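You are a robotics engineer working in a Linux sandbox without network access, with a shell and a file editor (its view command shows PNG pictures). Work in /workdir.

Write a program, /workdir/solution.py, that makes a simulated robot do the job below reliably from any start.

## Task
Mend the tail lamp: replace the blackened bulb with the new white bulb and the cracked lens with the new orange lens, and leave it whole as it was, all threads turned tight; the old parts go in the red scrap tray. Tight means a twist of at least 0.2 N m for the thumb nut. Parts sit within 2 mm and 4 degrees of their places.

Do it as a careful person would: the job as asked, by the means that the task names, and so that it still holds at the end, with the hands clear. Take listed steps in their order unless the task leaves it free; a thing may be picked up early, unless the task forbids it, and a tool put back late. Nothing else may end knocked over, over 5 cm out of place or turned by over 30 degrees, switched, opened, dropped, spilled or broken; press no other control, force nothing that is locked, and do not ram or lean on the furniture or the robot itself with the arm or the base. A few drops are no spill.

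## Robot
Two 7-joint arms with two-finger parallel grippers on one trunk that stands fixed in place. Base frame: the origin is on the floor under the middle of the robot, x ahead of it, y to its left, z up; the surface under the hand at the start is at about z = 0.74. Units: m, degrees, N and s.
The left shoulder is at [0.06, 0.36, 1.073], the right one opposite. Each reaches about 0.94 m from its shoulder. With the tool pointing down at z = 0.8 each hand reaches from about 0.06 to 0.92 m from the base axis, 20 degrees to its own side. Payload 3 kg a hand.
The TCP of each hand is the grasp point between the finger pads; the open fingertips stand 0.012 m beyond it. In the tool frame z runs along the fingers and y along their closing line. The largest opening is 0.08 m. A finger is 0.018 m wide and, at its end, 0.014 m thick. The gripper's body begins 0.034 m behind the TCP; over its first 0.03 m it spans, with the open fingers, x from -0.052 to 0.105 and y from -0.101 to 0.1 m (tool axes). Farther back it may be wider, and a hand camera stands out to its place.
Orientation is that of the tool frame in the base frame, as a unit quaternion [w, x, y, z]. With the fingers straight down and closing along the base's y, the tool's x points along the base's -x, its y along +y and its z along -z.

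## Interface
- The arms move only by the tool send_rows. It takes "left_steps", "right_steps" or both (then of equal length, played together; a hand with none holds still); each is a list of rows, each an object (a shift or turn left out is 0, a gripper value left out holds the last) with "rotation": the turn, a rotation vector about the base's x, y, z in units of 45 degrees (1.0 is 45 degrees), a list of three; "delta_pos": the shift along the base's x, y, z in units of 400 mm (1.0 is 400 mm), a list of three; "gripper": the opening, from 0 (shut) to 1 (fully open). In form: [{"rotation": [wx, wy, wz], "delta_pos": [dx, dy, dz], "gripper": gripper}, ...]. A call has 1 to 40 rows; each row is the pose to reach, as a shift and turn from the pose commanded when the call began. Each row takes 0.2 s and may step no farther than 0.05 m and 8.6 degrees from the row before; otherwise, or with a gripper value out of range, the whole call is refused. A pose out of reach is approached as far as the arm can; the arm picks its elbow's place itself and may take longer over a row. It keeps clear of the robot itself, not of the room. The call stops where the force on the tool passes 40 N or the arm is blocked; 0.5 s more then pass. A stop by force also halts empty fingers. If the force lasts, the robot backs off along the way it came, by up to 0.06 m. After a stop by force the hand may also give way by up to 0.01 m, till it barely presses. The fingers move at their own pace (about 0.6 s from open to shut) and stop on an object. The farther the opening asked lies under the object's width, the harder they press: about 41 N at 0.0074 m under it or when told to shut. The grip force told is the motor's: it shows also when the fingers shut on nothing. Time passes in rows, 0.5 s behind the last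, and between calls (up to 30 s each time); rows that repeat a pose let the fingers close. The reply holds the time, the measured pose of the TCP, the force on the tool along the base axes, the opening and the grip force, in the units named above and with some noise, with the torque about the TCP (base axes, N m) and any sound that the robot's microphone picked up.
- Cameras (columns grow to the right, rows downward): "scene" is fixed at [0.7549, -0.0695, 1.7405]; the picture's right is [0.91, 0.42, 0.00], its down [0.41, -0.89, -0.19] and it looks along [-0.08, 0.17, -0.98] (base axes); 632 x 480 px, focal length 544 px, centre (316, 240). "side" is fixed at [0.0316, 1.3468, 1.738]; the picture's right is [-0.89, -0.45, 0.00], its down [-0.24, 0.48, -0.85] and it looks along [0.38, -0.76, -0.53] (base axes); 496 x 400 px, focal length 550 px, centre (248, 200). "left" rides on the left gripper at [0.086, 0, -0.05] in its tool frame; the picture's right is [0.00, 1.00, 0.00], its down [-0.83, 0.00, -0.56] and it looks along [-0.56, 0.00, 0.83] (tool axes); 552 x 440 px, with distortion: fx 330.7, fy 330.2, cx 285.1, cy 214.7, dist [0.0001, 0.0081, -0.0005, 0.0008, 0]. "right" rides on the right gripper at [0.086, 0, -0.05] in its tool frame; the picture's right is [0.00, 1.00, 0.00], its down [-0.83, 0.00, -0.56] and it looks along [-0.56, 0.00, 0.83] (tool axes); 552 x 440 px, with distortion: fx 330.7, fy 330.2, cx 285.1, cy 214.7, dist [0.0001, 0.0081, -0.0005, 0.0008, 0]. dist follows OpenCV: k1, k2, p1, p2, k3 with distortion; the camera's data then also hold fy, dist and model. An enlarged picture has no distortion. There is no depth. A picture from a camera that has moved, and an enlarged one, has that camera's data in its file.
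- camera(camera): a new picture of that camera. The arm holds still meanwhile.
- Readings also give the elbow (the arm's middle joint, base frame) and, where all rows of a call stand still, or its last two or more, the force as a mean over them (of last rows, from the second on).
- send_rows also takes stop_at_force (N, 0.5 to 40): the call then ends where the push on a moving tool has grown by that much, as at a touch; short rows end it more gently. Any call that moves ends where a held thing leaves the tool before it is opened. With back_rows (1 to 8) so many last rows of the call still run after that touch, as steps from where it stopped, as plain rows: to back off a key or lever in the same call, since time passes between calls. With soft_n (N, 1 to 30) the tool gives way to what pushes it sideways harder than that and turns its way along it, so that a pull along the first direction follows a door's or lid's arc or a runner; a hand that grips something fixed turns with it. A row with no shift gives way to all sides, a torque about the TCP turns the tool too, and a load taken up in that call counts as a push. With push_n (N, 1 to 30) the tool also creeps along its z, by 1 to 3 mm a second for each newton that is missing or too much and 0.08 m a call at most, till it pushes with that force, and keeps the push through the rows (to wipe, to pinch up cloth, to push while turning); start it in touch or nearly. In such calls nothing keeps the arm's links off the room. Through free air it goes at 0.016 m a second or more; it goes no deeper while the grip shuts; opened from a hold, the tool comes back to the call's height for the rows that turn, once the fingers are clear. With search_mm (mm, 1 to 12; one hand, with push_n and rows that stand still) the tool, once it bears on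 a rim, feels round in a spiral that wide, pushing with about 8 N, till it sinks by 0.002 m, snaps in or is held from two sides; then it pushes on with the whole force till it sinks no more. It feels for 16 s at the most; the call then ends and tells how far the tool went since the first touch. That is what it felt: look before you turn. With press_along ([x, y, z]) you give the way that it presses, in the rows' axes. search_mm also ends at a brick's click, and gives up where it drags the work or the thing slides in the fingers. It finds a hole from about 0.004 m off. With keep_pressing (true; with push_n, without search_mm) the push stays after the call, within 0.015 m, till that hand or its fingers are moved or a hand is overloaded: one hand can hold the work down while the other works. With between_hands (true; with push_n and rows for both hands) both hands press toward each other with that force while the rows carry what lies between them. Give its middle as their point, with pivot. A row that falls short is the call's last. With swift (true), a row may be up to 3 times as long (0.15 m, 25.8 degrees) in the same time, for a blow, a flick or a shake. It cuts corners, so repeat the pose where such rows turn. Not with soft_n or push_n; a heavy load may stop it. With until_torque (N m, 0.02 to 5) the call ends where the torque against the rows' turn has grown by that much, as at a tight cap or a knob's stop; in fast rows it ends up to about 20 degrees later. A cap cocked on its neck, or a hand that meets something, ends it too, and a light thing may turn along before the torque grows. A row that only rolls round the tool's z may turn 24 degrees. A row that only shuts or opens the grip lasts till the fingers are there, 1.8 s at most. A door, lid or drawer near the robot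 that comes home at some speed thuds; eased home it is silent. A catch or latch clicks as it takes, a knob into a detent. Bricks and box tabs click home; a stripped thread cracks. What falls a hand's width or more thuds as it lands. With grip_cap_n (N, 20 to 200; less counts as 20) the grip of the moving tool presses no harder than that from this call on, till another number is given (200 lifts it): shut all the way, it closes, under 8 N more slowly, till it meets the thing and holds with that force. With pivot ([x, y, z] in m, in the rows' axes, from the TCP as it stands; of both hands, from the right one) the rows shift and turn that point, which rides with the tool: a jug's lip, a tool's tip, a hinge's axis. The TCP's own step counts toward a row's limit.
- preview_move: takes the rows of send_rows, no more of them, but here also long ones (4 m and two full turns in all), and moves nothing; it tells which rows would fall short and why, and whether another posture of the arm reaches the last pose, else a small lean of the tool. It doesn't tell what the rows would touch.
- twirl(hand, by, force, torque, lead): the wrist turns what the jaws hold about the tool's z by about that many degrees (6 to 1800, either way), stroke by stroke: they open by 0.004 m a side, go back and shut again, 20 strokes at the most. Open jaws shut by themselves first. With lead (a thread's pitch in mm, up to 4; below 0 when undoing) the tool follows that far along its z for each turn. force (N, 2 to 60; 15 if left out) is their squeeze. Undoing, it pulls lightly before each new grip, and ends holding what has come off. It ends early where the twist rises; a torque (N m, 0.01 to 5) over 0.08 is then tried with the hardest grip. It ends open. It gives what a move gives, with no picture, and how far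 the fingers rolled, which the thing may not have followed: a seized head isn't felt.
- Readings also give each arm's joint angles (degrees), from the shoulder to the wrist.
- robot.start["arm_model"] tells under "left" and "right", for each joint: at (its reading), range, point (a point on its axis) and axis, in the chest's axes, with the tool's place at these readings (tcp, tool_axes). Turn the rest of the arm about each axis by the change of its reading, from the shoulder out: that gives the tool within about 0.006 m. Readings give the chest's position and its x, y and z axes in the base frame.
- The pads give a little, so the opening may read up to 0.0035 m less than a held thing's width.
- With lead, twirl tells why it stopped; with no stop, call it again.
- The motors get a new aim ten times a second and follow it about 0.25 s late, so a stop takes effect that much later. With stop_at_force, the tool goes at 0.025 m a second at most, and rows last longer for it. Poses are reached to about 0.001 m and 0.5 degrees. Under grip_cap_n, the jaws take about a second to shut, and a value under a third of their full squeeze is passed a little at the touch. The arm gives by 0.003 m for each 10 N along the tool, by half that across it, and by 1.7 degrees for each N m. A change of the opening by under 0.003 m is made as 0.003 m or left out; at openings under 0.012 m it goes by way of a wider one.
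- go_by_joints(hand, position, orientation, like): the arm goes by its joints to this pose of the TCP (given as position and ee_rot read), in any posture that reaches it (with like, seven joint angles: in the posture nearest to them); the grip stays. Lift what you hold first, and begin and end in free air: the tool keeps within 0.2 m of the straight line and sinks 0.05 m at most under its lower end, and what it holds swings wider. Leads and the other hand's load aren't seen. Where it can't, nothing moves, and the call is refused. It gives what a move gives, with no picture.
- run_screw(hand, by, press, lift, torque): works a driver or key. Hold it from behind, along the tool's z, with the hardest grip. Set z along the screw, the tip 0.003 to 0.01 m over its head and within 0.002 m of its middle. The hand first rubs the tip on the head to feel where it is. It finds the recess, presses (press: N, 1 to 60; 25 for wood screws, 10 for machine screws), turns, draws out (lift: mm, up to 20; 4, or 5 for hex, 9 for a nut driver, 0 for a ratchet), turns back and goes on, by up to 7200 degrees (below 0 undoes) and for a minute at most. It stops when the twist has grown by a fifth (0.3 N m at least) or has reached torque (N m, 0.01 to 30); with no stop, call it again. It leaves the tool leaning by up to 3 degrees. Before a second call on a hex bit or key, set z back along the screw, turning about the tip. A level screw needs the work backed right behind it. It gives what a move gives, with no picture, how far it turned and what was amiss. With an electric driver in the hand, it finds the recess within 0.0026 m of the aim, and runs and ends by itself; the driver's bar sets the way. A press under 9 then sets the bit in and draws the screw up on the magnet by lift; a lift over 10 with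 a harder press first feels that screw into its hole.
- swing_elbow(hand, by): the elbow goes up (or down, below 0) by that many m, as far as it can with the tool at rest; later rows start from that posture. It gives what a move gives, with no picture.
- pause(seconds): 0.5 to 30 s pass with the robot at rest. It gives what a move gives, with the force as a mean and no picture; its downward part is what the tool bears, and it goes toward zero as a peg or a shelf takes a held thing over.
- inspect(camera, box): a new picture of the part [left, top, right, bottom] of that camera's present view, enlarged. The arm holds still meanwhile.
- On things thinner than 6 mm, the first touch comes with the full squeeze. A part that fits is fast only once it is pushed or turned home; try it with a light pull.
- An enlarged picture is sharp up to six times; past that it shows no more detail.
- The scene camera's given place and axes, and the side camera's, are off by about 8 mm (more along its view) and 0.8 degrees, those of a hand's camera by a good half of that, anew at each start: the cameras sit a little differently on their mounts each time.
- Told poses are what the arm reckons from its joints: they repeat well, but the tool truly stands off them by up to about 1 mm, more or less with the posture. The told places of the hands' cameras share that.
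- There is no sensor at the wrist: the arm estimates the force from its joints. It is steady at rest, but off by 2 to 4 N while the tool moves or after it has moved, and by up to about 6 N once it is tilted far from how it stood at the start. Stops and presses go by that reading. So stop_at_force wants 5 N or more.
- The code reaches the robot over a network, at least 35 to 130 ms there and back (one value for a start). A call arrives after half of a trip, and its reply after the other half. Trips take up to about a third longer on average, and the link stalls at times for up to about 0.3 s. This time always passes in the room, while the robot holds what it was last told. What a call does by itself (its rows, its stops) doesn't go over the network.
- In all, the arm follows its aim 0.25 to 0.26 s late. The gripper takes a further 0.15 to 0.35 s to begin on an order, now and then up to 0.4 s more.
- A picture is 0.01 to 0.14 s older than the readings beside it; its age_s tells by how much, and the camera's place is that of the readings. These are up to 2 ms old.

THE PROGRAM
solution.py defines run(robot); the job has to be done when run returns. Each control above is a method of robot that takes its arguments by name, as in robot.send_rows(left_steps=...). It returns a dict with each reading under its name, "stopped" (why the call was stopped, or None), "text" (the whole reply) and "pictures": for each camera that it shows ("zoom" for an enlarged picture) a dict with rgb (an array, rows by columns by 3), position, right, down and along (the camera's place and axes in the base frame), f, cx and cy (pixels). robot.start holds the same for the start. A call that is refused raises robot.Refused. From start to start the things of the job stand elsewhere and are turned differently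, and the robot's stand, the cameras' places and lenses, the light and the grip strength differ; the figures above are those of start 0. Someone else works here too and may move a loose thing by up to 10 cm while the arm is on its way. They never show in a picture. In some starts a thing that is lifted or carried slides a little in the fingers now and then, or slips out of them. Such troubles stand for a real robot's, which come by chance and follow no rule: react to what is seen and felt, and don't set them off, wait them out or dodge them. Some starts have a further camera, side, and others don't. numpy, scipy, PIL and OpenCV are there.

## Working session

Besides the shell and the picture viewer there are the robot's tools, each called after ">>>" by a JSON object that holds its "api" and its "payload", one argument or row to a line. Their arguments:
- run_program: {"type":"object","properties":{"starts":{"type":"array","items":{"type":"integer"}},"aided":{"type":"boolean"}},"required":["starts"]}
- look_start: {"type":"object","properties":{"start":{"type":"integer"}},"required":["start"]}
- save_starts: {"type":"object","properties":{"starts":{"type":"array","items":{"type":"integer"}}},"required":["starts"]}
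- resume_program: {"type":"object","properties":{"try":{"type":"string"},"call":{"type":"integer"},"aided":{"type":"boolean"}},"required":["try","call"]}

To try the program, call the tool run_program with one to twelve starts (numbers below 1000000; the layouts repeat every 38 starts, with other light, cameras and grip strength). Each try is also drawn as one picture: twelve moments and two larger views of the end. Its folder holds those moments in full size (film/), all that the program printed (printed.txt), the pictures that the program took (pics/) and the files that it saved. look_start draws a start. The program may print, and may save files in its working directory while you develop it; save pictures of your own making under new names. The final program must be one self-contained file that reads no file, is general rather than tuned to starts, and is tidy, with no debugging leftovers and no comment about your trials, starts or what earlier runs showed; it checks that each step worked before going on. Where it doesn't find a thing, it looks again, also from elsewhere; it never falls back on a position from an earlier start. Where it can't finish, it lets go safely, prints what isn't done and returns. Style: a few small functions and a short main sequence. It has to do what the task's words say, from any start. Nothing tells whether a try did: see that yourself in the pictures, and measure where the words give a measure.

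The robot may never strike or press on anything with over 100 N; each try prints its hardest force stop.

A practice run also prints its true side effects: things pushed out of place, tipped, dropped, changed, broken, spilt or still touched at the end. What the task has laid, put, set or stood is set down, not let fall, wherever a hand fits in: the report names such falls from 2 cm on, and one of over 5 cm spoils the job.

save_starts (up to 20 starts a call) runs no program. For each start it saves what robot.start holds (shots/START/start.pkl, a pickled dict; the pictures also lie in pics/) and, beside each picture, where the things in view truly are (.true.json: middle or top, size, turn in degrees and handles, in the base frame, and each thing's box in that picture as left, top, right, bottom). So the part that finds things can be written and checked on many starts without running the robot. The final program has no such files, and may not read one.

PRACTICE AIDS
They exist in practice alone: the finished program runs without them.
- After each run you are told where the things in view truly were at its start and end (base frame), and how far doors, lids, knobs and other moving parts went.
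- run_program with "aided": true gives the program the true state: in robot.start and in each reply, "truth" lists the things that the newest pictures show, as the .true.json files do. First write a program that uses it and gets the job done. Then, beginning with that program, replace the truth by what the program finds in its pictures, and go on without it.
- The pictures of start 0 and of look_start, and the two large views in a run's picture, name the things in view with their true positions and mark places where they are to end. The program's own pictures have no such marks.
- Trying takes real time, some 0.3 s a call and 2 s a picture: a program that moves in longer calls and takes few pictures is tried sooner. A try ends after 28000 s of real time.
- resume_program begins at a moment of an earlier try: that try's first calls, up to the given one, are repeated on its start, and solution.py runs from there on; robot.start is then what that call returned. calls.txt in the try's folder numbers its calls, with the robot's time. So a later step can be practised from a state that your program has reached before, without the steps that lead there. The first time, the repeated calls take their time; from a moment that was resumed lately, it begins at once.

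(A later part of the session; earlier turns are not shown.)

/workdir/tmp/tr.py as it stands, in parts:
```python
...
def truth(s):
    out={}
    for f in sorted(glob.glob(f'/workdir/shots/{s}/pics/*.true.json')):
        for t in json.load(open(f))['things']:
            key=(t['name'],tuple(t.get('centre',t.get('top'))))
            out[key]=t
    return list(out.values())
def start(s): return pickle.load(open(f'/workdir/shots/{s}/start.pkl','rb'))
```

>>> {"api": "resume_program", "payload": {
  "try": "012_start35",
  "call": 83,
  "aided": true
}}

```text
start 35: the program ran to its end; ended at 184 s after 95 calls; force stops 0; side effects: lamp nut0 is still touched; picture: runs/013_start35/film.png
truly, at the start (base frame, m): tail lamp body middle [0.572, 0.026, 0.766], turned -100.0 degrees; orange lens middle [0.706, 0.149, 0.76], turned 154.0 degrees; red lens middle [0.572, 0.026, 0.782], turned -100.0 degrees; white lens middle [0.562, -0.035, 0.782], turned -100.0 degrees; chrome bezel middle [0.572, 0.026, 0.773], turned -100.0 degrees; white bulb middle [0.546, 0.256, 0.751], turned 110.0 degrees; thumb nut middle [0.591, 0.131, 0.786], turned -100.0 degrees; thumb nut middle [0.554, -0.078, 0.786], turned -100.0 degrees; cracked lens middle [0.583, 0.087, 0.782], turned -100.0 degrees; red scrap tray inside top [0.67, -0.255, 0.744], turned -90.0 degrees; red scrap tray middle [0.67, -0.255, 0.755], turned -90.0 degrees; drilled block middle [0.69, 0.335, 0.749], turned -90.0 degrees; tail lamp leaflet middle [0.92, -0.062, 0.873], turned -90.0 degrees
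truly, at the end (base frame, m): tail lamp body middle [0.571, 0.026, 0.766], turned -100.0 degrees; orange lens middle [0.706, 0.149, 0.76], turned 154.0 degrees; red lens middle [0.571, 0.026, 0.782], turned -100.0 degrees; white lens middle [0.561, -0.035, 0.782], turned -100.0 degrees; chrome bezel middle [0.571, 0.026, 0.773], turned -100.0 degrees; white bulb middle [0.546, 0.256, 0.751], turned 110.0 degrees; thumb nut middle [0.59, 0.13, 0.786], turned 122.0 degrees; thumb nut middle [0.553, -0.078, 0.786], turned -100.0 degrees; cracked lens middle [0.582, 0.087, 0.782], turned -100.0 degrees; red scrap tray inside top [0.67, -0.255, 0.744], turned -90.0 degrees; drilled block middle [0.69, 0.335, 0.749], turned -90.0 degrees; red scrap tray middle [0.67, -0.255, 0.755], turned -90.0 degrees; tail lamp leaflet middle [0.92, -0.062, 0.873], turned -90.0 degrees
free [-0.27, -0.28, -0.28]
-78.9 [0.15, 0.06, -0.05] [-3.8, 0.0, 1.6] 0.0241 41.7   
-98.8 [0.19, -0.1, 0.01] [-3.3, -1.3, 2.0] 0.0241 41.9 [(-100.0, 0.74), (159.0, 0.778), (-100.0, 0.778)]  
-118.6 [-0.13, -0.12, -0.1] [-1.7, -0.7, 2.0] 0.0248 42.3   
-139.7 [-0.31, -0.3, -0.32] [-3.8, 1.7, 2.5] 0.0233 42.0 [(-100.0, 0.74), (150.0, 0.778), (-100.0, 0.778)]  
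free [-0.17, -0.21, -0.21]
-78.7 [-0.11, -0.28, -0.23] [0.1, -0.3, 1.2] 0.0246 41.8   
-99.3 [-0.29, -0.27, -0.32] [-1.4, 0.8, 1.5] 0.0237 42.2 [(-100.0, 0.74), (142.0, 0.778), (-100.0, 0.778)]  
-118.4 [0.36, 0.09, 0.07] [-1.1, -2.3, 0.3] 0.0231 42.1   
-138.8 [-0.04, -0.18, -0.01] [0.3, -0.8, 1.6] 0.0248 41.5 [(-100.0, 0.74), (128.0, 0.778), (-100.0, 0.778)]  
free [-0.19, -0.27, -0.27]
-78.4 [0.33, 0.14, 0.06] [-0.5, 0.4, -0.6] 0.0233 42.3   
-98.8 [0.0, -0.13, -0.08] [-0.9, -0.1, 1.0] 0.0248 41.5 [(-100.0, 0.74), (126.0, 0.778), (-100.0, 0.778)]  
-119.2 [-0.38, -0.22, -0.24] [-2.4, 0.7, 1.2] 0.0231 42.1   
-138.5 [0.27, 0.23, -0.07] [-1.9, 2.0, 1.4] 0.0246 42.4 [(-100.0, 0.74), (126.0, 0.778), (-100.0, 0.778)]  
free [-0.18, -0.22, -0.23]
-78.4 [0.4, 0.16, 0.13] [0.4, 0.5, 2.0] 0.0231 42.2   
-98.6 [0.08, -0.07, -0.11] [-1.8, 0.0, 2.0] 0.0248 41.7 [(-100.0, 0.74), (124.0, 0.778), (-100.0, 0.778)]  
-119.3 [-0.26, -0.26, -0.23] [-1.0, -0.2, -0.1] 0.0233 42.6   
-138.5 [0.07, 0.02, 0.04] [-4.6, 0.2, 2.0] 0.0246 42.6 [(-100.0, 0.74), (124.0, 0.778), (-100.0, 0.778)]  
free [-0.32, -0.33, -0.32]
-78.6 [0.01, -0.1, 0.07] [-0.8, 0.5, 0.8] 0.0231 41.6   
-98.8 [0.04, -0.09, -0.02] [-0.8, -1.7, 1.3] 0.0248 41.6 [(-100.0, 0.74), (123.0, 0.778), (-100.0, 0.778)]  
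-119.3 [-0.29, -0.3, -0.29] [-3.3, -0.1, 3.0] 0.0235 42.2   
-138.4 [0.33, 0.21, -0.01] [-2.0, 0.3, 0.0] 0.0244 42.0 [(-100.0, 0.74), (122.0, 0.778), (-100.0, 0.778)]
```

```bash
cd /workdir && tail -1 runs/010_start35/calls.txt; python3 - <<'E'
import json,numpy as np
c=json.load(open('/workdir/runs/004_start35/pics/003_zoom.json'))
def bp(u,v,z):
    d=np.array(c['along'])+np.array(c['right'])*(u-c['cx'])/c['f']+np.array(c['down'])*(v-c['cy'])/c['f']
    p=np.array(c['position']); return p+d*(z-p[2])/d[2]
k=552/624.3
g=bp(302*k,300*k,0.753); b=bp(344*k,108*k,0.7475); print(g,b,np.degrees(np.arctan2(*(b-g)[1::-1])),np.linalg.norm(b-g))
E
cat > dev/lib1.py <<'E'
import numpy as np, cv2
from scipy.spatial.transform import Rotation as Rot
np.set_printoptions(precision=4,suppress=True,linewidth=200)
def down(yaw, lean=0.0):
    return Rot.from_euler('z',yaw,degrees=True)*Rot.from_euler('y',180-lean,degrees=True)
def unit(a): return np.array([np.cos(np.radians(a)),np.sin(np.radians(a)),0.])
Z=np.array([0,0,1.])
class Hand:
    def __init__(s,robot,name,state):
        s.robot,s.name,s.st=robot,name,state; s.cp,s.cr=s.pos,s.rot
    def get(s,k): return s.st['r'][s.name+'_'+k]
    @property
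    def pos(s): return np.array(s.get('position'))
    @property
    def rot(s):
        q=s.get('ee_rot'); return Rot.from_quat([*q[1:],q[0]])
    def take(s,r,tag=''):
        if s.name+'_position' in r: s.st['r']=r
        e=(s.rot*down(0).inv()).as_euler('ZYX',degrees=True)
        extra=[l[:110] for l in r['text'].split('\n') if not l.startswith(('left_','right_','chest','time','left joints','right joints','stops so far'))]
        if tag or extra: print(tag,s.name[0],s.st['r']['time'],s.pos,np.round(e,1),'F',s.get('force'),'w',s.get('gripper_width'),s.get('grip_force'),extra or '')
        return r
    def rows(s,rows,tag='',**kw):
        out=[]
        for d,w,g in rows:
            o={'delta_pos':[float(v)/0.4 for v in d],'rotation':[float(v)/45 for v in w]}
            if g is not None: o['gripper']=float(np.clip(g/0.08,0,1))
            out.append(o)
        r=s.take(s.robot.send_rows(**{s.name+'_steps':out},**kw),tag)
        s.cp=s.cp+np.array(d); s.cr=Rot.from_rotvec(w,degrees=True)*s.cr
        if r['stopped'] or 'push_n' in kw or 'short' in r['text']: s.cp,s.cr=s.pos,s.rot
        return r
    def shift(s,d=(0,0,0),w=(0,0,0),g=None,step=0.04,turn=8,hold=0,tag='',**kw):
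        d=np.array(d,float);w=np.array(w,float)
        n=max(1,int(np.ceil(max(np.linalg.norm(d)/step,np.linalg.norm(w)/turn))))
        n=min(n,40-hold)
        return s.rows([(d*k/n,w*k/n,g) for k in list(range(1,n+1))+[n]*hold],tag,**kw)
    def go(s,p,R=None,**kw):
        w=(0,0,0) if R is None else (R*s.cr.inv()).as_rotvec(degrees=True)
        return s.shift(np.array(p)-s.cp,w,**kw)
    def fine(s,p,R,tag='fine'):
        for k in range(3):
            e=np.array(p)-s.pos
            if np.linalg.norm(e)<0.0004: break
            s.shift(e,(R*s.rot.inv()).as_rotvec(degrees=True),hold=1,tag=tag)
        s.cp,s.cr=np.array(p),R
    def grip(s,g,n=1,tag='',**kw): return s.rows([((0,0,0),(0,0,0),g)]*n,tag,**kw)
    def look(s):
        r=s.robot.camera(camera=s.name); 
        if r.get('truth'): s.st['truth']=r['truth']
        return r['pictures'][s.name]
    def zoom(s,box):
        return s.robot.inspect(camera=s.name,box=box)['pictures']['zoom']
def setup(robot):
    st={'r':robot.start,'truth':robot.start.get('truth')}
    if 'left_position' not in robot.start: st['r']=robot.pause(seconds=0.5)
    return Hand(robot,'left',st),Hand(robot,'right',st),st
def things(st,name): return [t for t in st['truth'] if t['name']==name]
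def show(st,*names):
    print('    ',' | '.join('%s %s y%d t%d'%(t['name'],t['centre'],t['yaw'],t['tilt']) for t in st['truth'] if 'centre' in t and any(n in t['name'] for n in names)))
def strokes(H,n,sign=1,g=0.021):
    rows=[];z=0
    for j in range(n):
        rows.append(((0,0,z),(0,0,0),g))
        z+=0.00022*sign
        rows+=[((0,0,z),(0,0,a*sign),g) for a in (20,40,60,80)]
        rows.append(((0,0,z),(0,0,80*sign),0.032))
        rows+=[((0,0,z),(0,0,a*sign),0.032) for a in (60,40,20,0)]
    H.rows(rows,'strokes')
E
cat > dev/e11.py <<'E'
def run(robot):
    L,R,st=setup(robot)
    R.shift(d=(0,-0.02,0.08)); R.go([0.6,-0.3,0.95],down(0))
    sock=L.pos; 
    L.shift(d=(0,0,-0.025),step=0.002,stop_at_force=5,tag='old bulb rests'); L.grip(0.036); L.shift(d=(0,0,0.06)); L.look(); show(st,'black')
    L.go([0.55,0.3,0.9],down(-100))
    p=np.array(things(st,'blackened bulb')[0]['centre'])
    R.go(p+Z*0.08,down(80),g=0.036); R.go(p+Z*0.011,step=0.02); R.grip(0,grip_cap_n=25,tag='R grip'); R.shift(d=(0,0,0.06),tag='R lift'); R.look(); show(st,'black')
    R.go([0.67,-0.23,0.85],down(0)); R.go([0.67,-0.23,0.79]); R.shift(d=(0,0,-0.03),step=0.002,stop_at_force=5,tag='tray'); R.grip(0.036); R.shift(d=(0,0,0.08)); R.look(); show(st,'black')
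    g=np.array([0.5545,0.2535,0.753]); Rp=down(-194,25); zt=Rp.apply(Z)
    L.go(g+Z*0.08,down(-194),g=0.04); L.go(g-0.004*zt+Z*0.05,Rp); L.look(); show(st,'white bulb')
    L.go(g-0.004*zt,step=0.01,stop_at_force=6,tag='at bulb'); L.grip(0,grip_cap_n=25,tag='grip'); L.shift(d=(0,0,0.08)); L.look(); show(st,'white bulb')
    hole=np.array([0.69,0.41,0.758]); Rq=down(-270+40,-55); zt=Rq.apply(Z)
    L.go(hole+Z*0.08,Rq,tag='over'); L.look(); show(st,'white bulb'); print(L.get('joint angles'))
    L.go(hole+Z*0.035-0.004*zt,step=0.02); L.fine(hole+Z*0.035-0.004*zt,Rq); L.look(); show(st,'white bulb'); robot.camera(camera='side')
    L.shift(d=(0,0,-0.025),step=0.002,stop_at_force=6,tag='in hole'); L.look(); show(st,'white bulb'); L.grip(0.04); L.shift(d=-0.04*zt+0.03*Z); L.look(); show(st,'white bulb','block')
E
cat dev/lib1.py dev/e11.py > solution.py
```

```text
275 419.1 s camera
[0.55351176 0.25385677 0.753     ] [0.52417406 0.25980872 0.7475    ] 168.531648845435 0.030436432519382422
```

```bash
cd /workdir; ls; ls runs dev tmp; cat dev/lib1.py; echo ------; cat dev/e11.py; cat tmp/tr.py; cat tmp/mont.py
```

```text
dev
pics
runs
shots
solution.py
start0
tmp
dev:
e1.py
e10.py
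e11.py
e2.py
e3.py
e4.py
e5.py
e6.py
e7.py
e8.py
e9.py
lib0.py
lib1.py

runs:
003_start5
004_start35
005_start35
006_start35
007_start35
008_start35
009_start35
010_start35
011_start35
012_start28
012_start35
012_start4
013_start35

tmp:
m.png
m0.png
m12.png
m24.png
m36.png
mont.py
tr.py
import numpy as np, cv2
from scipy.spatial.transform import Rotation as Rot
np.set_printoptions(precision=4,suppress=True,linewidth=200)
def down(yaw, lean=0.0):
    return Rot.from_euler('z',yaw,degrees=True)*Rot.from_euler('y',180-lean,degrees=True)
def unit(a): return np.array([np.cos(np.radians(a)),np.sin(np.radians(a)),0.])
Z=np.array([0,0,1.])
class Hand:
    def __init__(s,robot,name,state):
        s.robot,s.name,s.st=robot,name,state; s.cp,s.cr=s.pos,s.rot
    def get(s,k): return s.st['r'][s.name+'_'+k]
    @property
    def pos(s): return np.array(s.get('position'))
    @property
    def rot(s):
        q=s.get('ee_rot'); return Rot.from_quat([*q[1:],q[0]])
    def take(s,r,tag=''):
        if s.name+'_position' in r: s.st['r']=r
        e=(s.rot*down(0).inv()).as_euler('ZYX',degrees=True)
        extra=[l[:110] for l in r['text'].split('\n') if not l.startswith(('left_','right_','chest','time','left joints','right joints','stops so far'))]
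        if tag or extra: print(tag,s.name[0],s.st['r']['time'],s.pos,np.round(e,1),'F',s.get('force'),'w',s.get('gripper_width'),s.get('grip_force'),extra or '')
        return r
    def rows(s,rows,tag='',**kw):
        out=[]
        for d,w,g in rows:
            o={'delta_pos':[float(v)/0.4 for v in d],'rotation':[float(v)/45 for v in w]}
            if g is not None: o['gripper']=float(np.clip(g/0.08,0,1))
            out.append(o)
        r=s.take(s.robot.send_rows(**{s.name+'_steps':out},**kw),tag)
        s.cp=s.cp+np.array(d); s.cr=Rot.from_rotvec(w,degrees=True)*s.cr
        if r['stopped'] or 'push_n' in kw or 'short' in r['text']: s.cp,s.cr=s.pos,s.rot
        return r
    def shift(s,d=(0,0,0),w=(0,0,0),g=None,step=0.04,turn=8,hold=0,tag='',**kw):
        d=np.array(d,float);w=np.array(w,float)
        n=max(1,int(np.ceil(max(np.linalg.norm(d)/step,np.linalg.norm(w)/turn))))
        n=min(n,40-hold)
        return s.rows([(d*k/n,w*k/n,g) for k in list(range(1,n+1))+[n]*hold],tag,**kw)
    def go(s,p,R=None,**kw):
        w=(0,0,0) if R is None else (R*s.cr.inv()).as_rotvec(degrees=True)
        return s.shift(np.array(p)-s.cp,w,**kw)
    def fine(s,p,R,tag='fine'):
        for k in range(3):
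            e=np.array(p)-s.pos
            if np.linalg.norm(e)<0.0004: break
            s.shift(e,(R*s.rot.inv()).as_rotvec(degrees=True),hold=1,tag=tag)
        s.cp,s.cr=np.array(p),R
    def grip(s,g,n=1,tag='',**kw): return s.rows([((0,0,0),(0,0,0),g)]*n,tag,**kw)
    def look(s):
        r=s.robot.camera(camera=s.name); 
        if r.get('truth'): s.st['truth']=r['truth']
        return r['pictures'][s.name]
    def zoom(s,box):
        return s.robot.inspect(camera=s.name,box=box)['pictures']['zoom']
def setup(robot):
    st={'r':robot.start,'truth':robot.start.get('truth')}
    if 'left_position' not in robot.start: st['r']=robot.pause(seconds=0.5)
    return Hand(robot,'left',st),Hand(robot,'right',st),st
def things(st,name): return [t for t in st['truth'] if t['name']==name]
def show(st,*names):
    print('    ',' | '.join('%s %s y%d t%d'%(t['name'],t['centre'],t['yaw'],t['tilt']) for t in st['truth'] if 'centre' in t and any(n in t['name'] for n in names)))
def strokes(H,n,sign=1,g=0.021):
    rows=[];z=0
    for j in range(n):
        rows.append(((0,0,z),(0,0,0),g))
        z+=0.00022*sign
        rows+=[((0,0,z),(0,0,a*sign),g) for a in (20,40,60,80)]
        rows.append(((0,0,z),(0,0,80*sign),0.032))
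        rows+=[((0,0,z),(0,0,a*sign),0.032) for a in (60,40,20,0)]
    H.rows(rows,'strokes')
------
def run(robot):
    L,R,st=setup(robot)
    R.shift(d=(0,-0.02,0.08)); R.go([0.6,-0.3,0.95],down(0))
    sock=L.pos; 
    L.shift(d=(0,0,-0.025),step=0.002,stop_at_force=5,tag='old bulb rests'); L.grip(0.036); L.shift(d=(0,0,0.06)); L.look(); show(st,'black')
    L.go([0.55,0.3,0.9],down(-100))
    p=np.array(things(st,'blackened bulb')[0]['centre'])
    R.go(p+Z*0.08,down(80),g=0.036); R.go(p+Z*0.011,step=0.02); R.grip(0,grip_cap_n=25,tag='R grip'); R.shift(d=(0,0,0.06),tag='R lift'); R.look(); show(st,'black')
    R.go([0.67,-0.23,0.85],down(0)); R.go([0.67,-0.23,0.79]); R.shift(d=(0,0,-0.03),step=0.002,stop_at_force=5,tag='tray'); R.grip(0.036); R.shift(d=(0,0,0.08)); R.look(); show(st,'black')
    g=np.array([0.5545,0.2535,0.753]); Rp=down(-194,25); zt=Rp.apply(Z)
    L.go(g+Z*0.08,down(-194),g=0.04); L.go(g-0.004*zt+Z*0.05,Rp); L.look(); show(st,'white bulb')
    L.go(g-0.004*zt,step=0.01,stop_at_force=6,tag='at bulb'); L.grip(0,grip_cap_n=25,tag='grip'); L.shift(d=(0,0,0.08)); L.look(); show(st,'white bulb')
    hole=np.array([0.69,0.41,0.758]); Rq=down(-270+40,-55); zt=Rq.apply(Z)
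    L.go(hole+Z*0.08,Rq,tag='over'); L.look(); show(st,'white bulb'); print(L.get('joint angles'))
    L.go(hole+Z*0.035-0.004*zt,step=0.02); L.fine(hole+Z*0.035-0.004*zt,Rq); L.look(); show(st,'white bulb'); robot.camera(camera='side')
    L.shift(d=(0,0,-0.025),step=0.002,stop_at_force=6,tag='in hole'); L.look(); show(st,'white bulb'); L.grip(0.04); L.shift(d=-0.04*zt+0.03*Z); L.look(); show(st,'white bulb','block')
import json,glob,pickle,numpy as np
def truth(s):
    out={}
    for f in sorted(glob.glob(f'/workdir/shots/{s}/pics/*.true.json')):
        for t in json.load(open(f))['things']:
            key=(t['name'],tuple(t.get('centre',t.get('top'))))
            out[key]=t
    return list(out.values())
def start(s): return pickle.load(open(f'/workdir/shots/{s}/start.pkl','rb'))
import sys,cv2,numpy as np,glob
def mont(files,out,cols=3,w=None):
    ims=[cv2.imread(f) for f in files]
    h0,w0=ims[0].shape[:2]
    w=w or w0; h=int(h0*w/w0)
    o=[]
    for f,im in zip(files,ims):
        im=cv2.resize(im,(w,h),interpolation=cv2.INTER_AREA)
        cv2.putText(im,f.split('/')[-1][:-4],(3,14),0,0.5,(0,255,255),1)
        o.append(im)
    while len(o)%cols: o.append(o[0]*0)
    cv2.imwrite(out,np.vstack([np.hstack(o[i:i+cols]) for i in range(0,len(o),cols)]))
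if __name__=='__main__':
    mont(sys.argv[3:],'/workdir/tmp/m.png',int(sys.argv[1]),int(sys.argv[2]))
```

>>> {"api": "resume_program", "payload": {
  "try": "010_start35",
  "call": 275,
  "aided": true
}}

```text
start 35: the program ran to its end; ended at 465 s after 38 calls; force stops 0; side effects: none; picture: runs/014_start35/film.png
truly, at the start (base frame, m): tail lamp body middle [0.572, 0.026, 0.766], turned -100.0 degrees; orange lens middle [0.706, 0.149, 0.76], turned 154.0 degrees; red lens middle [0.572, 0.026, 0.782], turned -100.0 degrees; white lens middle [0.562, -0.035, 0.782], turned -100.0 degrees; chrome bezel middle [0.572, 0.026, 0.773], turned -100.0 degrees; white bulb middle [0.546, 0.256, 0.751], turned 110.0 degrees; thumb nut middle [0.591, 0.131, 0.786], turned -100.0 degrees; thumb nut middle [0.554, -0.078, 0.786], turned -100.0 degrees; cracked lens middle [0.583, 0.087, 0.782], turned -100.0 degrees; red scrap tray inside top [0.67, -0.255, 0.744], turned -90.0 degrees; red scrap tray middle [0.67, -0.255, 0.755], turned -90.0 degrees; drilled block middle [0.69, 0.335, 0.749], turned -90.0 degrees; tail lamp leaflet middle [0.92, -0.062, 0.873], turned -90.0 degrees
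truly, at the end (base frame, m): tail lamp body middle [0.571, 0.027, 0.766], turned -99.0 degrees; orange lens middle [0.706, 0.149, 0.76], turned 154.0 degrees; red lens middle [0.729, 0.023, 0.76], turned -100.0 degrees; white lens middle [0.561, -0.035, 0.782], turned -99.0 degrees; chrome bezel middle [0.471, 0.034, 0.745], turned -100.0 degrees; white bulb middle [0.683, 0.398, 0.78], turned 119.0 degrees; white bulb middle [0.571, 0.027, 0.768], turned -99.0 degrees; thumb nut middle [0.5, 0.181, 0.747], turned 6.0 degrees; thumb nut middle [0.469, -0.101, 0.747], turned -23.0 degrees; blackened bulb middle [0.67, -0.231, 0.766], turned 175.0 degrees; cracked lens middle [0.66, 0.079, 0.76], turned -100.0 degrees; red scrap tray inside top [0.67, -0.255, 0.744], turned -90.0 degrees; red scrap tray middle [0.67, -0.255, 0.755], turned -90.0 degrees; drilled block middle [0.69, 0.335, 0.749], turned -90.0 degrees; tail lamp leaflet middle [0.92, -0.062, 0.873], turned -90.0 degrees
ulb rests l 424.7 [0.5819 0.0876 0.796 ] [-100.    -0.    -0.2] F [-0.8, 0.1, 1.1] w 0.0241 25.1 ['stopped in row 5 (left hand): the force on the tool changed by as much as was asked; the commanded pose now li']
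     blackened bulb [0.581, 0.088, 0.769] y-105 t0
R grip r 434.3 [0.5804 0.0885 0.7801] [80.3 -0.2  0.4] F [-8.4, -4.1, 25.1] w 0.0244 23.7 
R lift r 435.3 [0.5798 0.0871 0.8273] [80.2  0.   0.2] F [0.7, 1.6, -1.2] w 0.0241 22.4 
     blackened bulb [0.58, 0.087, 0.817] y-105 t2
tray r 440.4 [ 0.6697 -0.2302  0.7771] [ 0.3 -0.   0.1] F [0.2, 0.0, 0.1] w 0.0241 23.2 ['stopped in row 4 (right hand): the force on the tool changed by as much as was asked; the commanded pose now l']
     blackened bulb [0.67, -0.231, 0.766] y175 t0
     white bulb [0.546, 0.256, 0.751] y110 t80
at bulb l 449.6 [0.5565 0.2531 0.7563] [165.9 -24.8   0.3] F [-1.1, 0.8, -0.1] w 0.0401 0.0 
grip l 451.4 [0.5565 0.2531 0.7564] [165.9 -24.8   0.3] F [-1.0, 0.7, -0.1] w 0.0237 23.5 
     white bulb [0.546, 0.255, 0.83] y109 t80
over l 455.5 [0.6822 0.3998 0.8382] [133.6  50.1   2.1] F [-3.3, -2.9, 3.8] w 0.0237 24.0 ['left hand out of reach, approached as far as the arm can: row 11 (row 11: joint 2, 7 at its end (1 is at the s']
     white bulb [0.683, 0.396, 0.827] y117 t6
[-86.9, 98.6, 73.7, 117.2, -82.2, 32.9, -208.6]
 l 456.5 [0.6831 0.402  0.8243] [134.1  50.1   2.1] F [-2.7, -2.5, 4.8] w 0.0237 23.6 ['left hand out of reach, approached as far as the arm can: row 2 (row 2: joint 2, 7 at its end (1 is at the sho']
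fine l 457.3 [0.6831 0.4019 0.8222] [134.1  50.1   2.2] F [-1.8, -2.2, 4.4] w 0.0237 23.5 ['left hand out of reach, approached as far as the arm can: row 1 (row 1: joint 2, 7 at its end (1 is at the sho']
fine l 458.1 [0.683  0.4022 0.8203] [134.6  50.1   2.1] F [-2.2, -1.5, 4.3] w 0.0237 24.3 ['left hand out of reach, approached as far as the arm can: row 1 (row 1: joint 2, 7 at its end (1 is at the sho']
fine l 458.9 [0.6838 0.4013 0.8179] [134.   50.6   1.4] F [-2.2, -0.9, 5.1] w 0.0237 23.6 ['left hand out of reach, approached as far as the arm can: row 1 (row 1: joint 2, 7 at its end (1 is at the sho']
     white bulb [0.685, 0.398, 0.807] y118 t5
in hole l 462.3 [0.683  0.4008 0.7943] [134.4  50.6   1.3] F [-3.1, -0.1, 3.3] w 0.0237 23.9 
     white bulb [0.685, 0.397, 0.783] y119 t5 | white bulb [0.571, 0.027, 0.768] y-99 t0
     white bulb [0.683, 0.398, 0.78] y119 t0 | white bulb [0.571, 0.027, 0.768] y-99 t0 | drilled block [0.69, 0.335, 0.749] y-90 t0
```

```bash
cd /workdir; ls runs/014_start35/pics | head -40; python3 tmp/mont.py 3 552 runs/014_start35/pics/*.png
```

```text
325_left.json
325_left.png
331_left.json
331_left.png
337_right.json
337_right.png
344_right.json
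344_right.png
347_left.json
347_left.png
351_left.json
351_left.png
353_left.json
353_left.png
358_left.json
358_left.png
359_side.json
359_side.png
362_left.json
362_left.png
365_left.json
365_left.png
```

View /workdir/tmp/m.png

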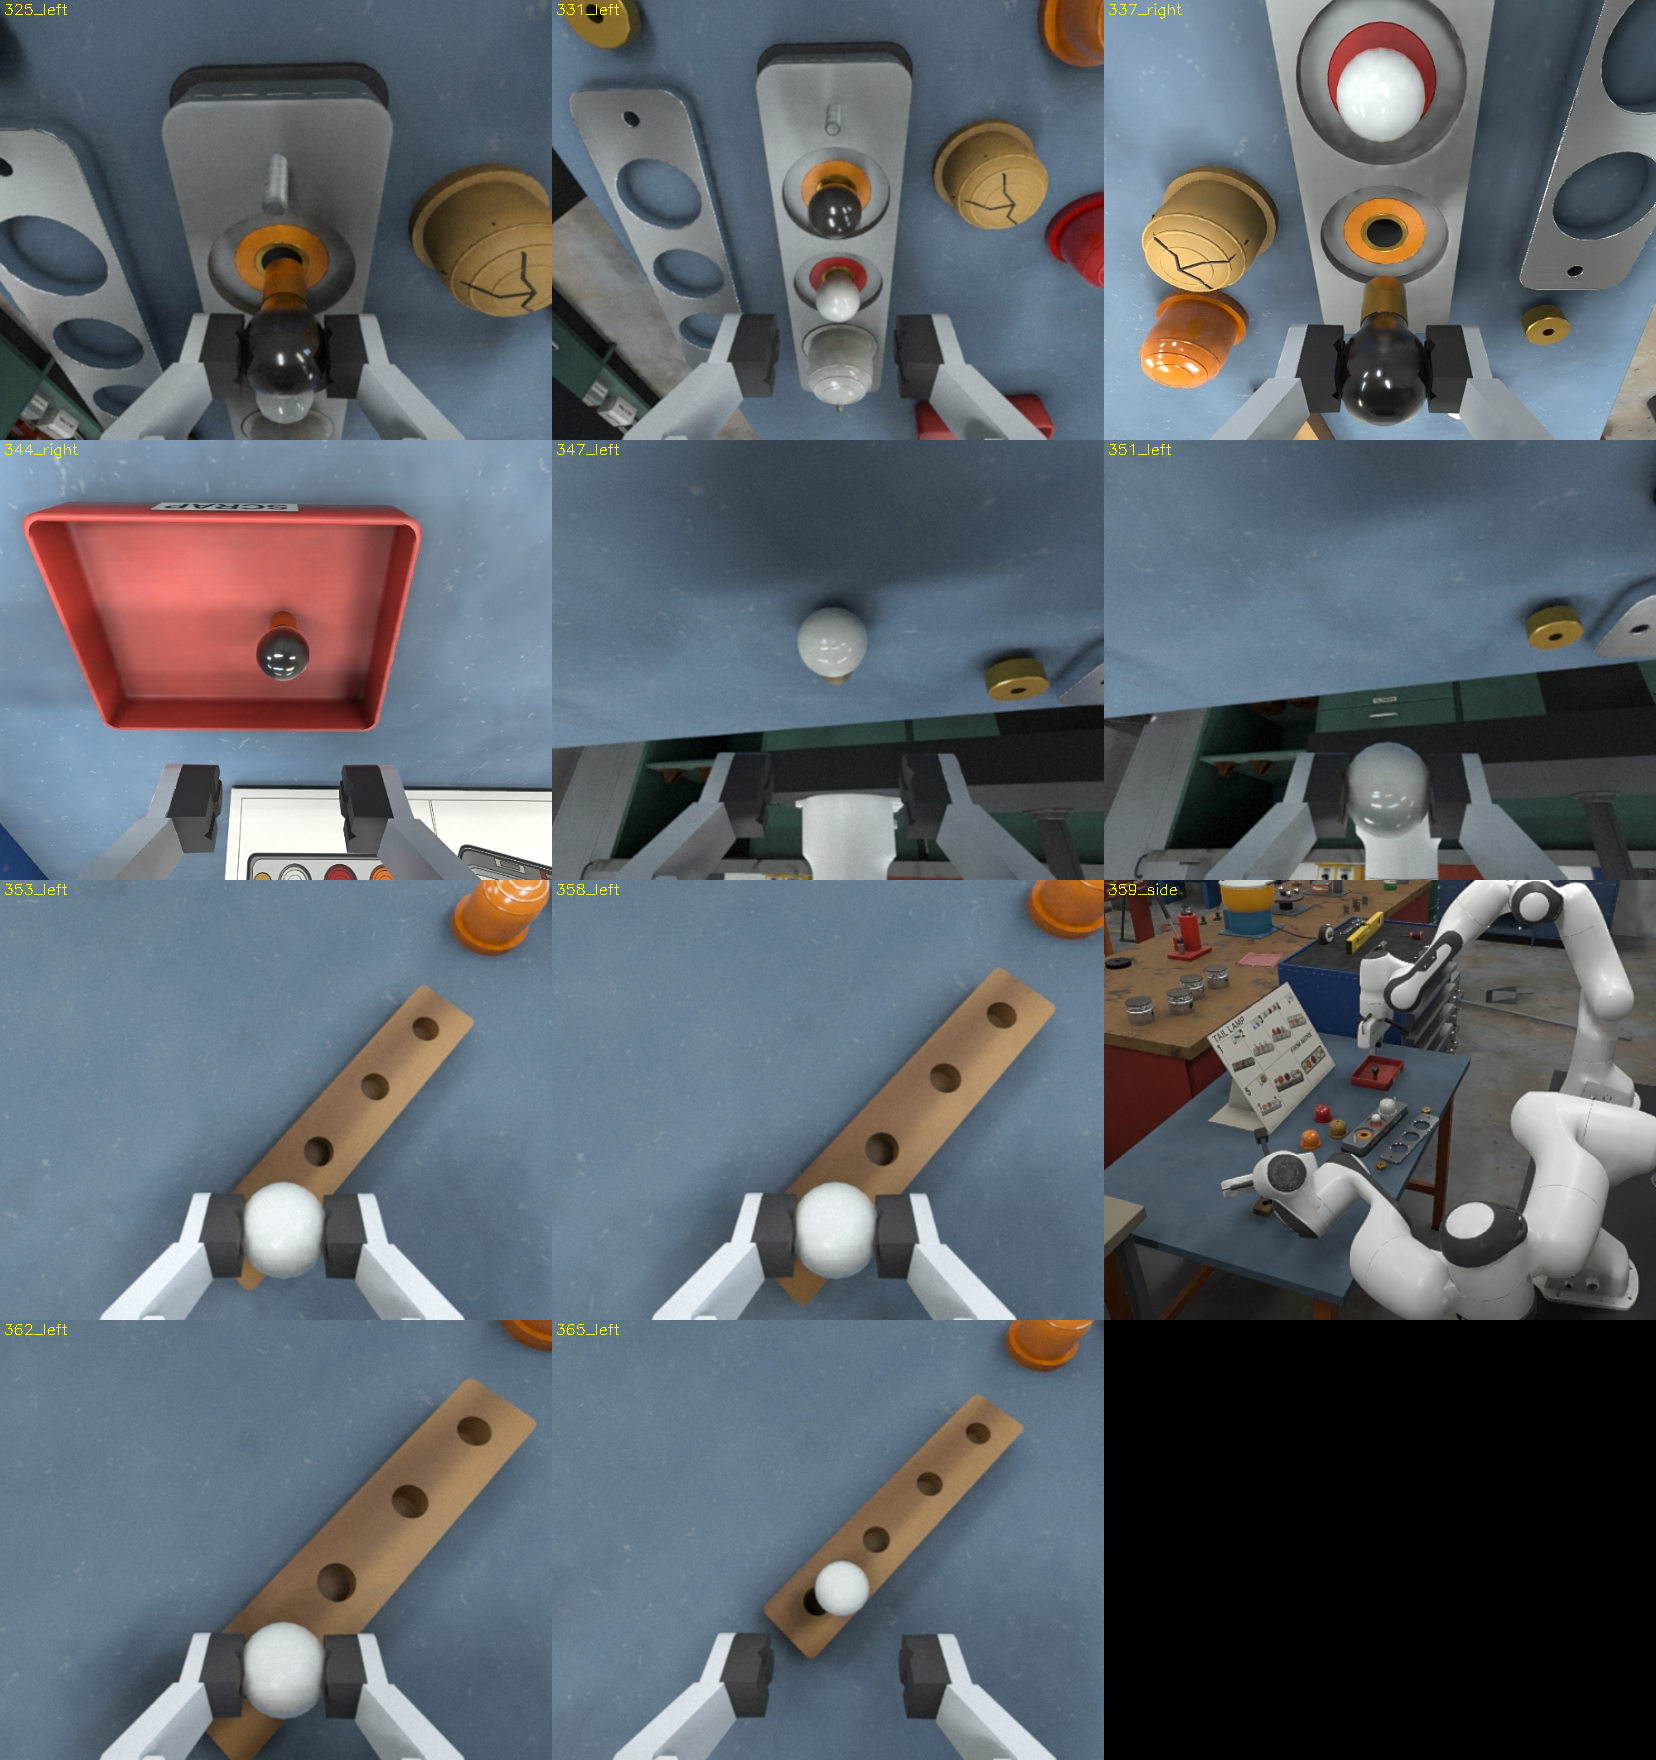

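View /workdir/runs/014_start35/film.png

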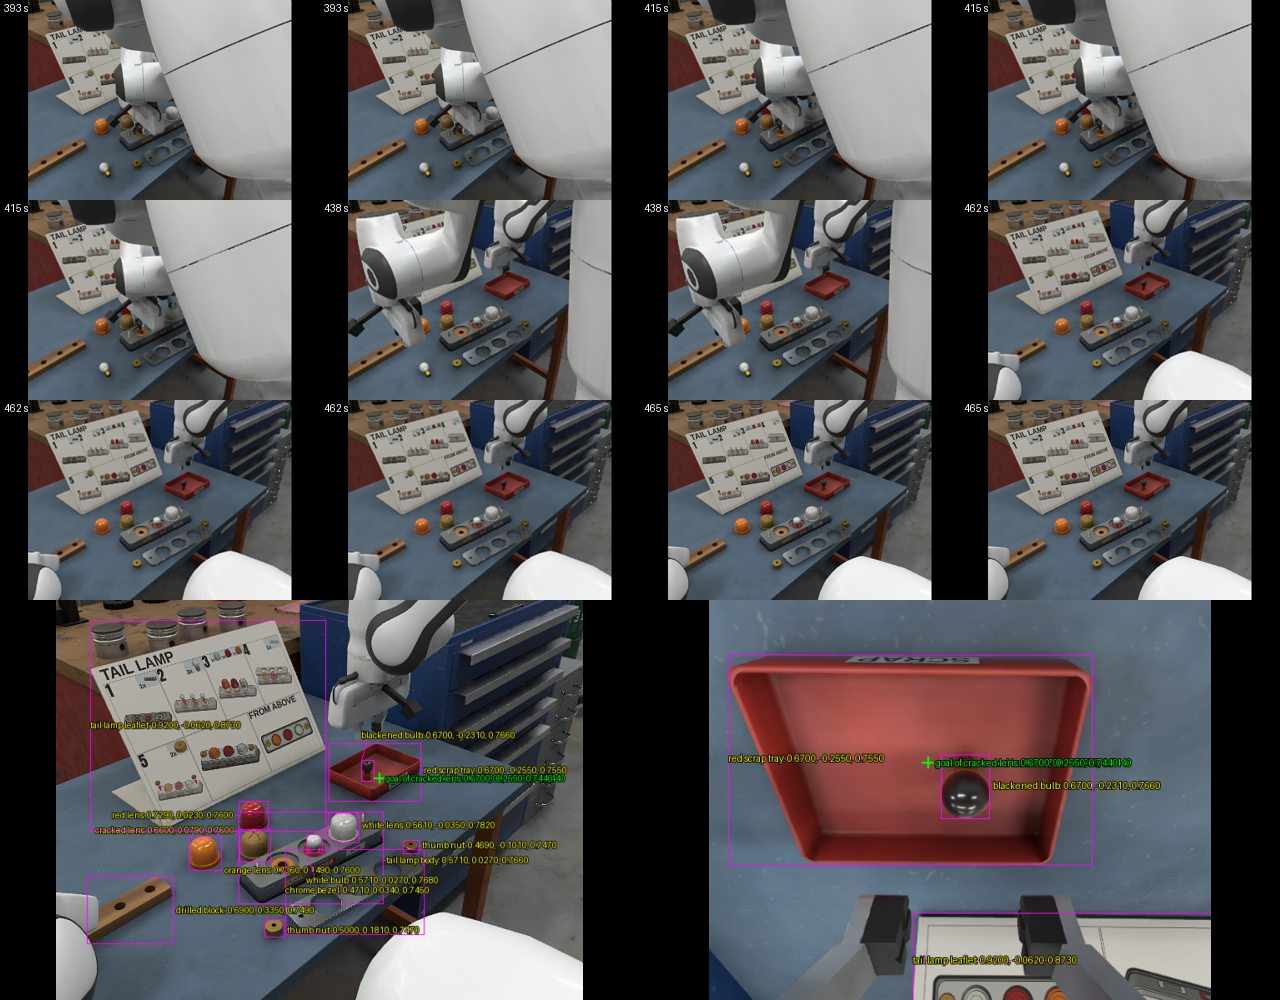

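```bash
cd /workdir; cat > tmp/top.py <<'E'
import sys; sys.path.insert(0,'tmp')
from tr import *
import cv2
S=420
def px(x,y): return (int((0.65-y)*S),int((1.12-x)*S))
def rect(im,c,sz,yaw,col,th=-1):
    a=np.radians(yaw);u=np.array([np.cos(a),np.sin(a)]);v=np.array([-u[1],u[0]])
    P=[px(*(np.array(c[:2])+u*sz[0]/2*i+v*sz[1]/2*j)) for i,j in((1,1),(1,-1),(-1,-1),(-1,1))]
    cv2.fillPoly(im,[np.array(P)],col) if th<0 else cv2.polylines(im,[np.array(P)],True,col,th)
ims=[]
for s in range(38):
    im=np.full((int(0.8*S),int(1.15*S),3),255,np.uint8)
    T=truth(s)
    for sh in(0.36,-0.36): cv2.circle(im,px(0.06,sh),int(0.8*S),(200,200,200),1)
    for t in T:
        if 'centre' not in t: continue
        n=t['name'];c=t['centre']
        if n=='tail lamp body': rect(im,c,(0.256,0.072),t['yaw'],(90,90,90))
        if 'tray' in n: rect(im,c,(0.16,0.12),t['yaw'],(0,0,255)); x0=c[0]-0.25; cv2.line(im,px(x0,1),px(x0,-1),(255,150,100),1)
        if 'block' in n: rect(im,c,(0.2,0.04),t['yaw'],(60,120,170))
        if 'leaflet' in n: rect(im,c,(0.42,0.193),t['yaw'],(150,220,150))
    for t in T:
        if 'centre' not in t: continue
        n=t['name'];c=t['centre']
        if n=='orange lens': cv2.circle(im,px(*c[:2]),int(.026*S),(0,140,255),-1)
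        if n=='cracked lens': cv2.circle(im,px(*c[:2]),int(.022*S),(100,200,230),-1)
        if n=='white bulb': cv2.circle(im,px(*c[:2]),int(.018*S),(255,0,255),-1)
    cv2.putText(im,str(s),(5,25),0,0.8,(0,0,0),2); cv2.rectangle(im,(0,0),im.shape[1::-1],(0,0,0),1)
    ims.append(im)
ims+= [ims[0]*0]*2
M=np.vstack([np.hstack(ims[i:i+5]) for i in range(0,40,5)])
cv2.imwrite('tmp/m.png',cv2.resize(M,None,fx=0.72,fy=0.72,interpolation=cv2.INTER_AREA))
print(truth(0)[0])
print(start(0)['arm_model']['left'])
E
python3 tmp/top.py
```

```text
{'name': 'tail lamp body', 'centre': [0.711, 0.13, 0.766], 'size': [0.256, 0.072, 0.052], 'yaw': -76.0, 'tilt': 0, 'foot_top_z': [0.74, 0.792], 'box': [207, 203, 249, 261]}
{'at': [5.19, -8.21, 3.75, 136.23, 0.68, 51.94, 8.44], 'range': [[-164.0, 164.0], [-99.0, 99.0], [-164.0, 164.0], [6.0, 174.0], [-164.0, 164.0], [-33.0, 179.0], [-209.0, 119.0]], 'point': [[0.06, 0.36, 0.0], [0.06, 0.36, 0.0], [0.0151, 0.3641, 0.3128], [0.0957, 0.3513, 0.3245], [0.445, 0.2982, 0.1529], [0.445, 0.2982, 0.1529], [0.5321, 0.2852, 0.0459]], 'axis': [[0.0, 0.0, -1.0], [0.0905, 0.9959, 0.0], [0.1422, -0.0129, -0.9897], [0.1548, 0.9879, 0.0093], [-0.779, 0.1162, 0.6161], [0.1476, 0.9891, 0.0], [-0.0004, 0.0001, 1.0]], 'slides': [False, False, False, False, False, False, False], 'tcp': [0.5321, 0.2852, -0.0541], 'tool_axes': [[-1.0, 0.0008, -0.0004], [0.0008, 1.0, -0.0001], [0.0004, -0.0001, -1.0]]}
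```

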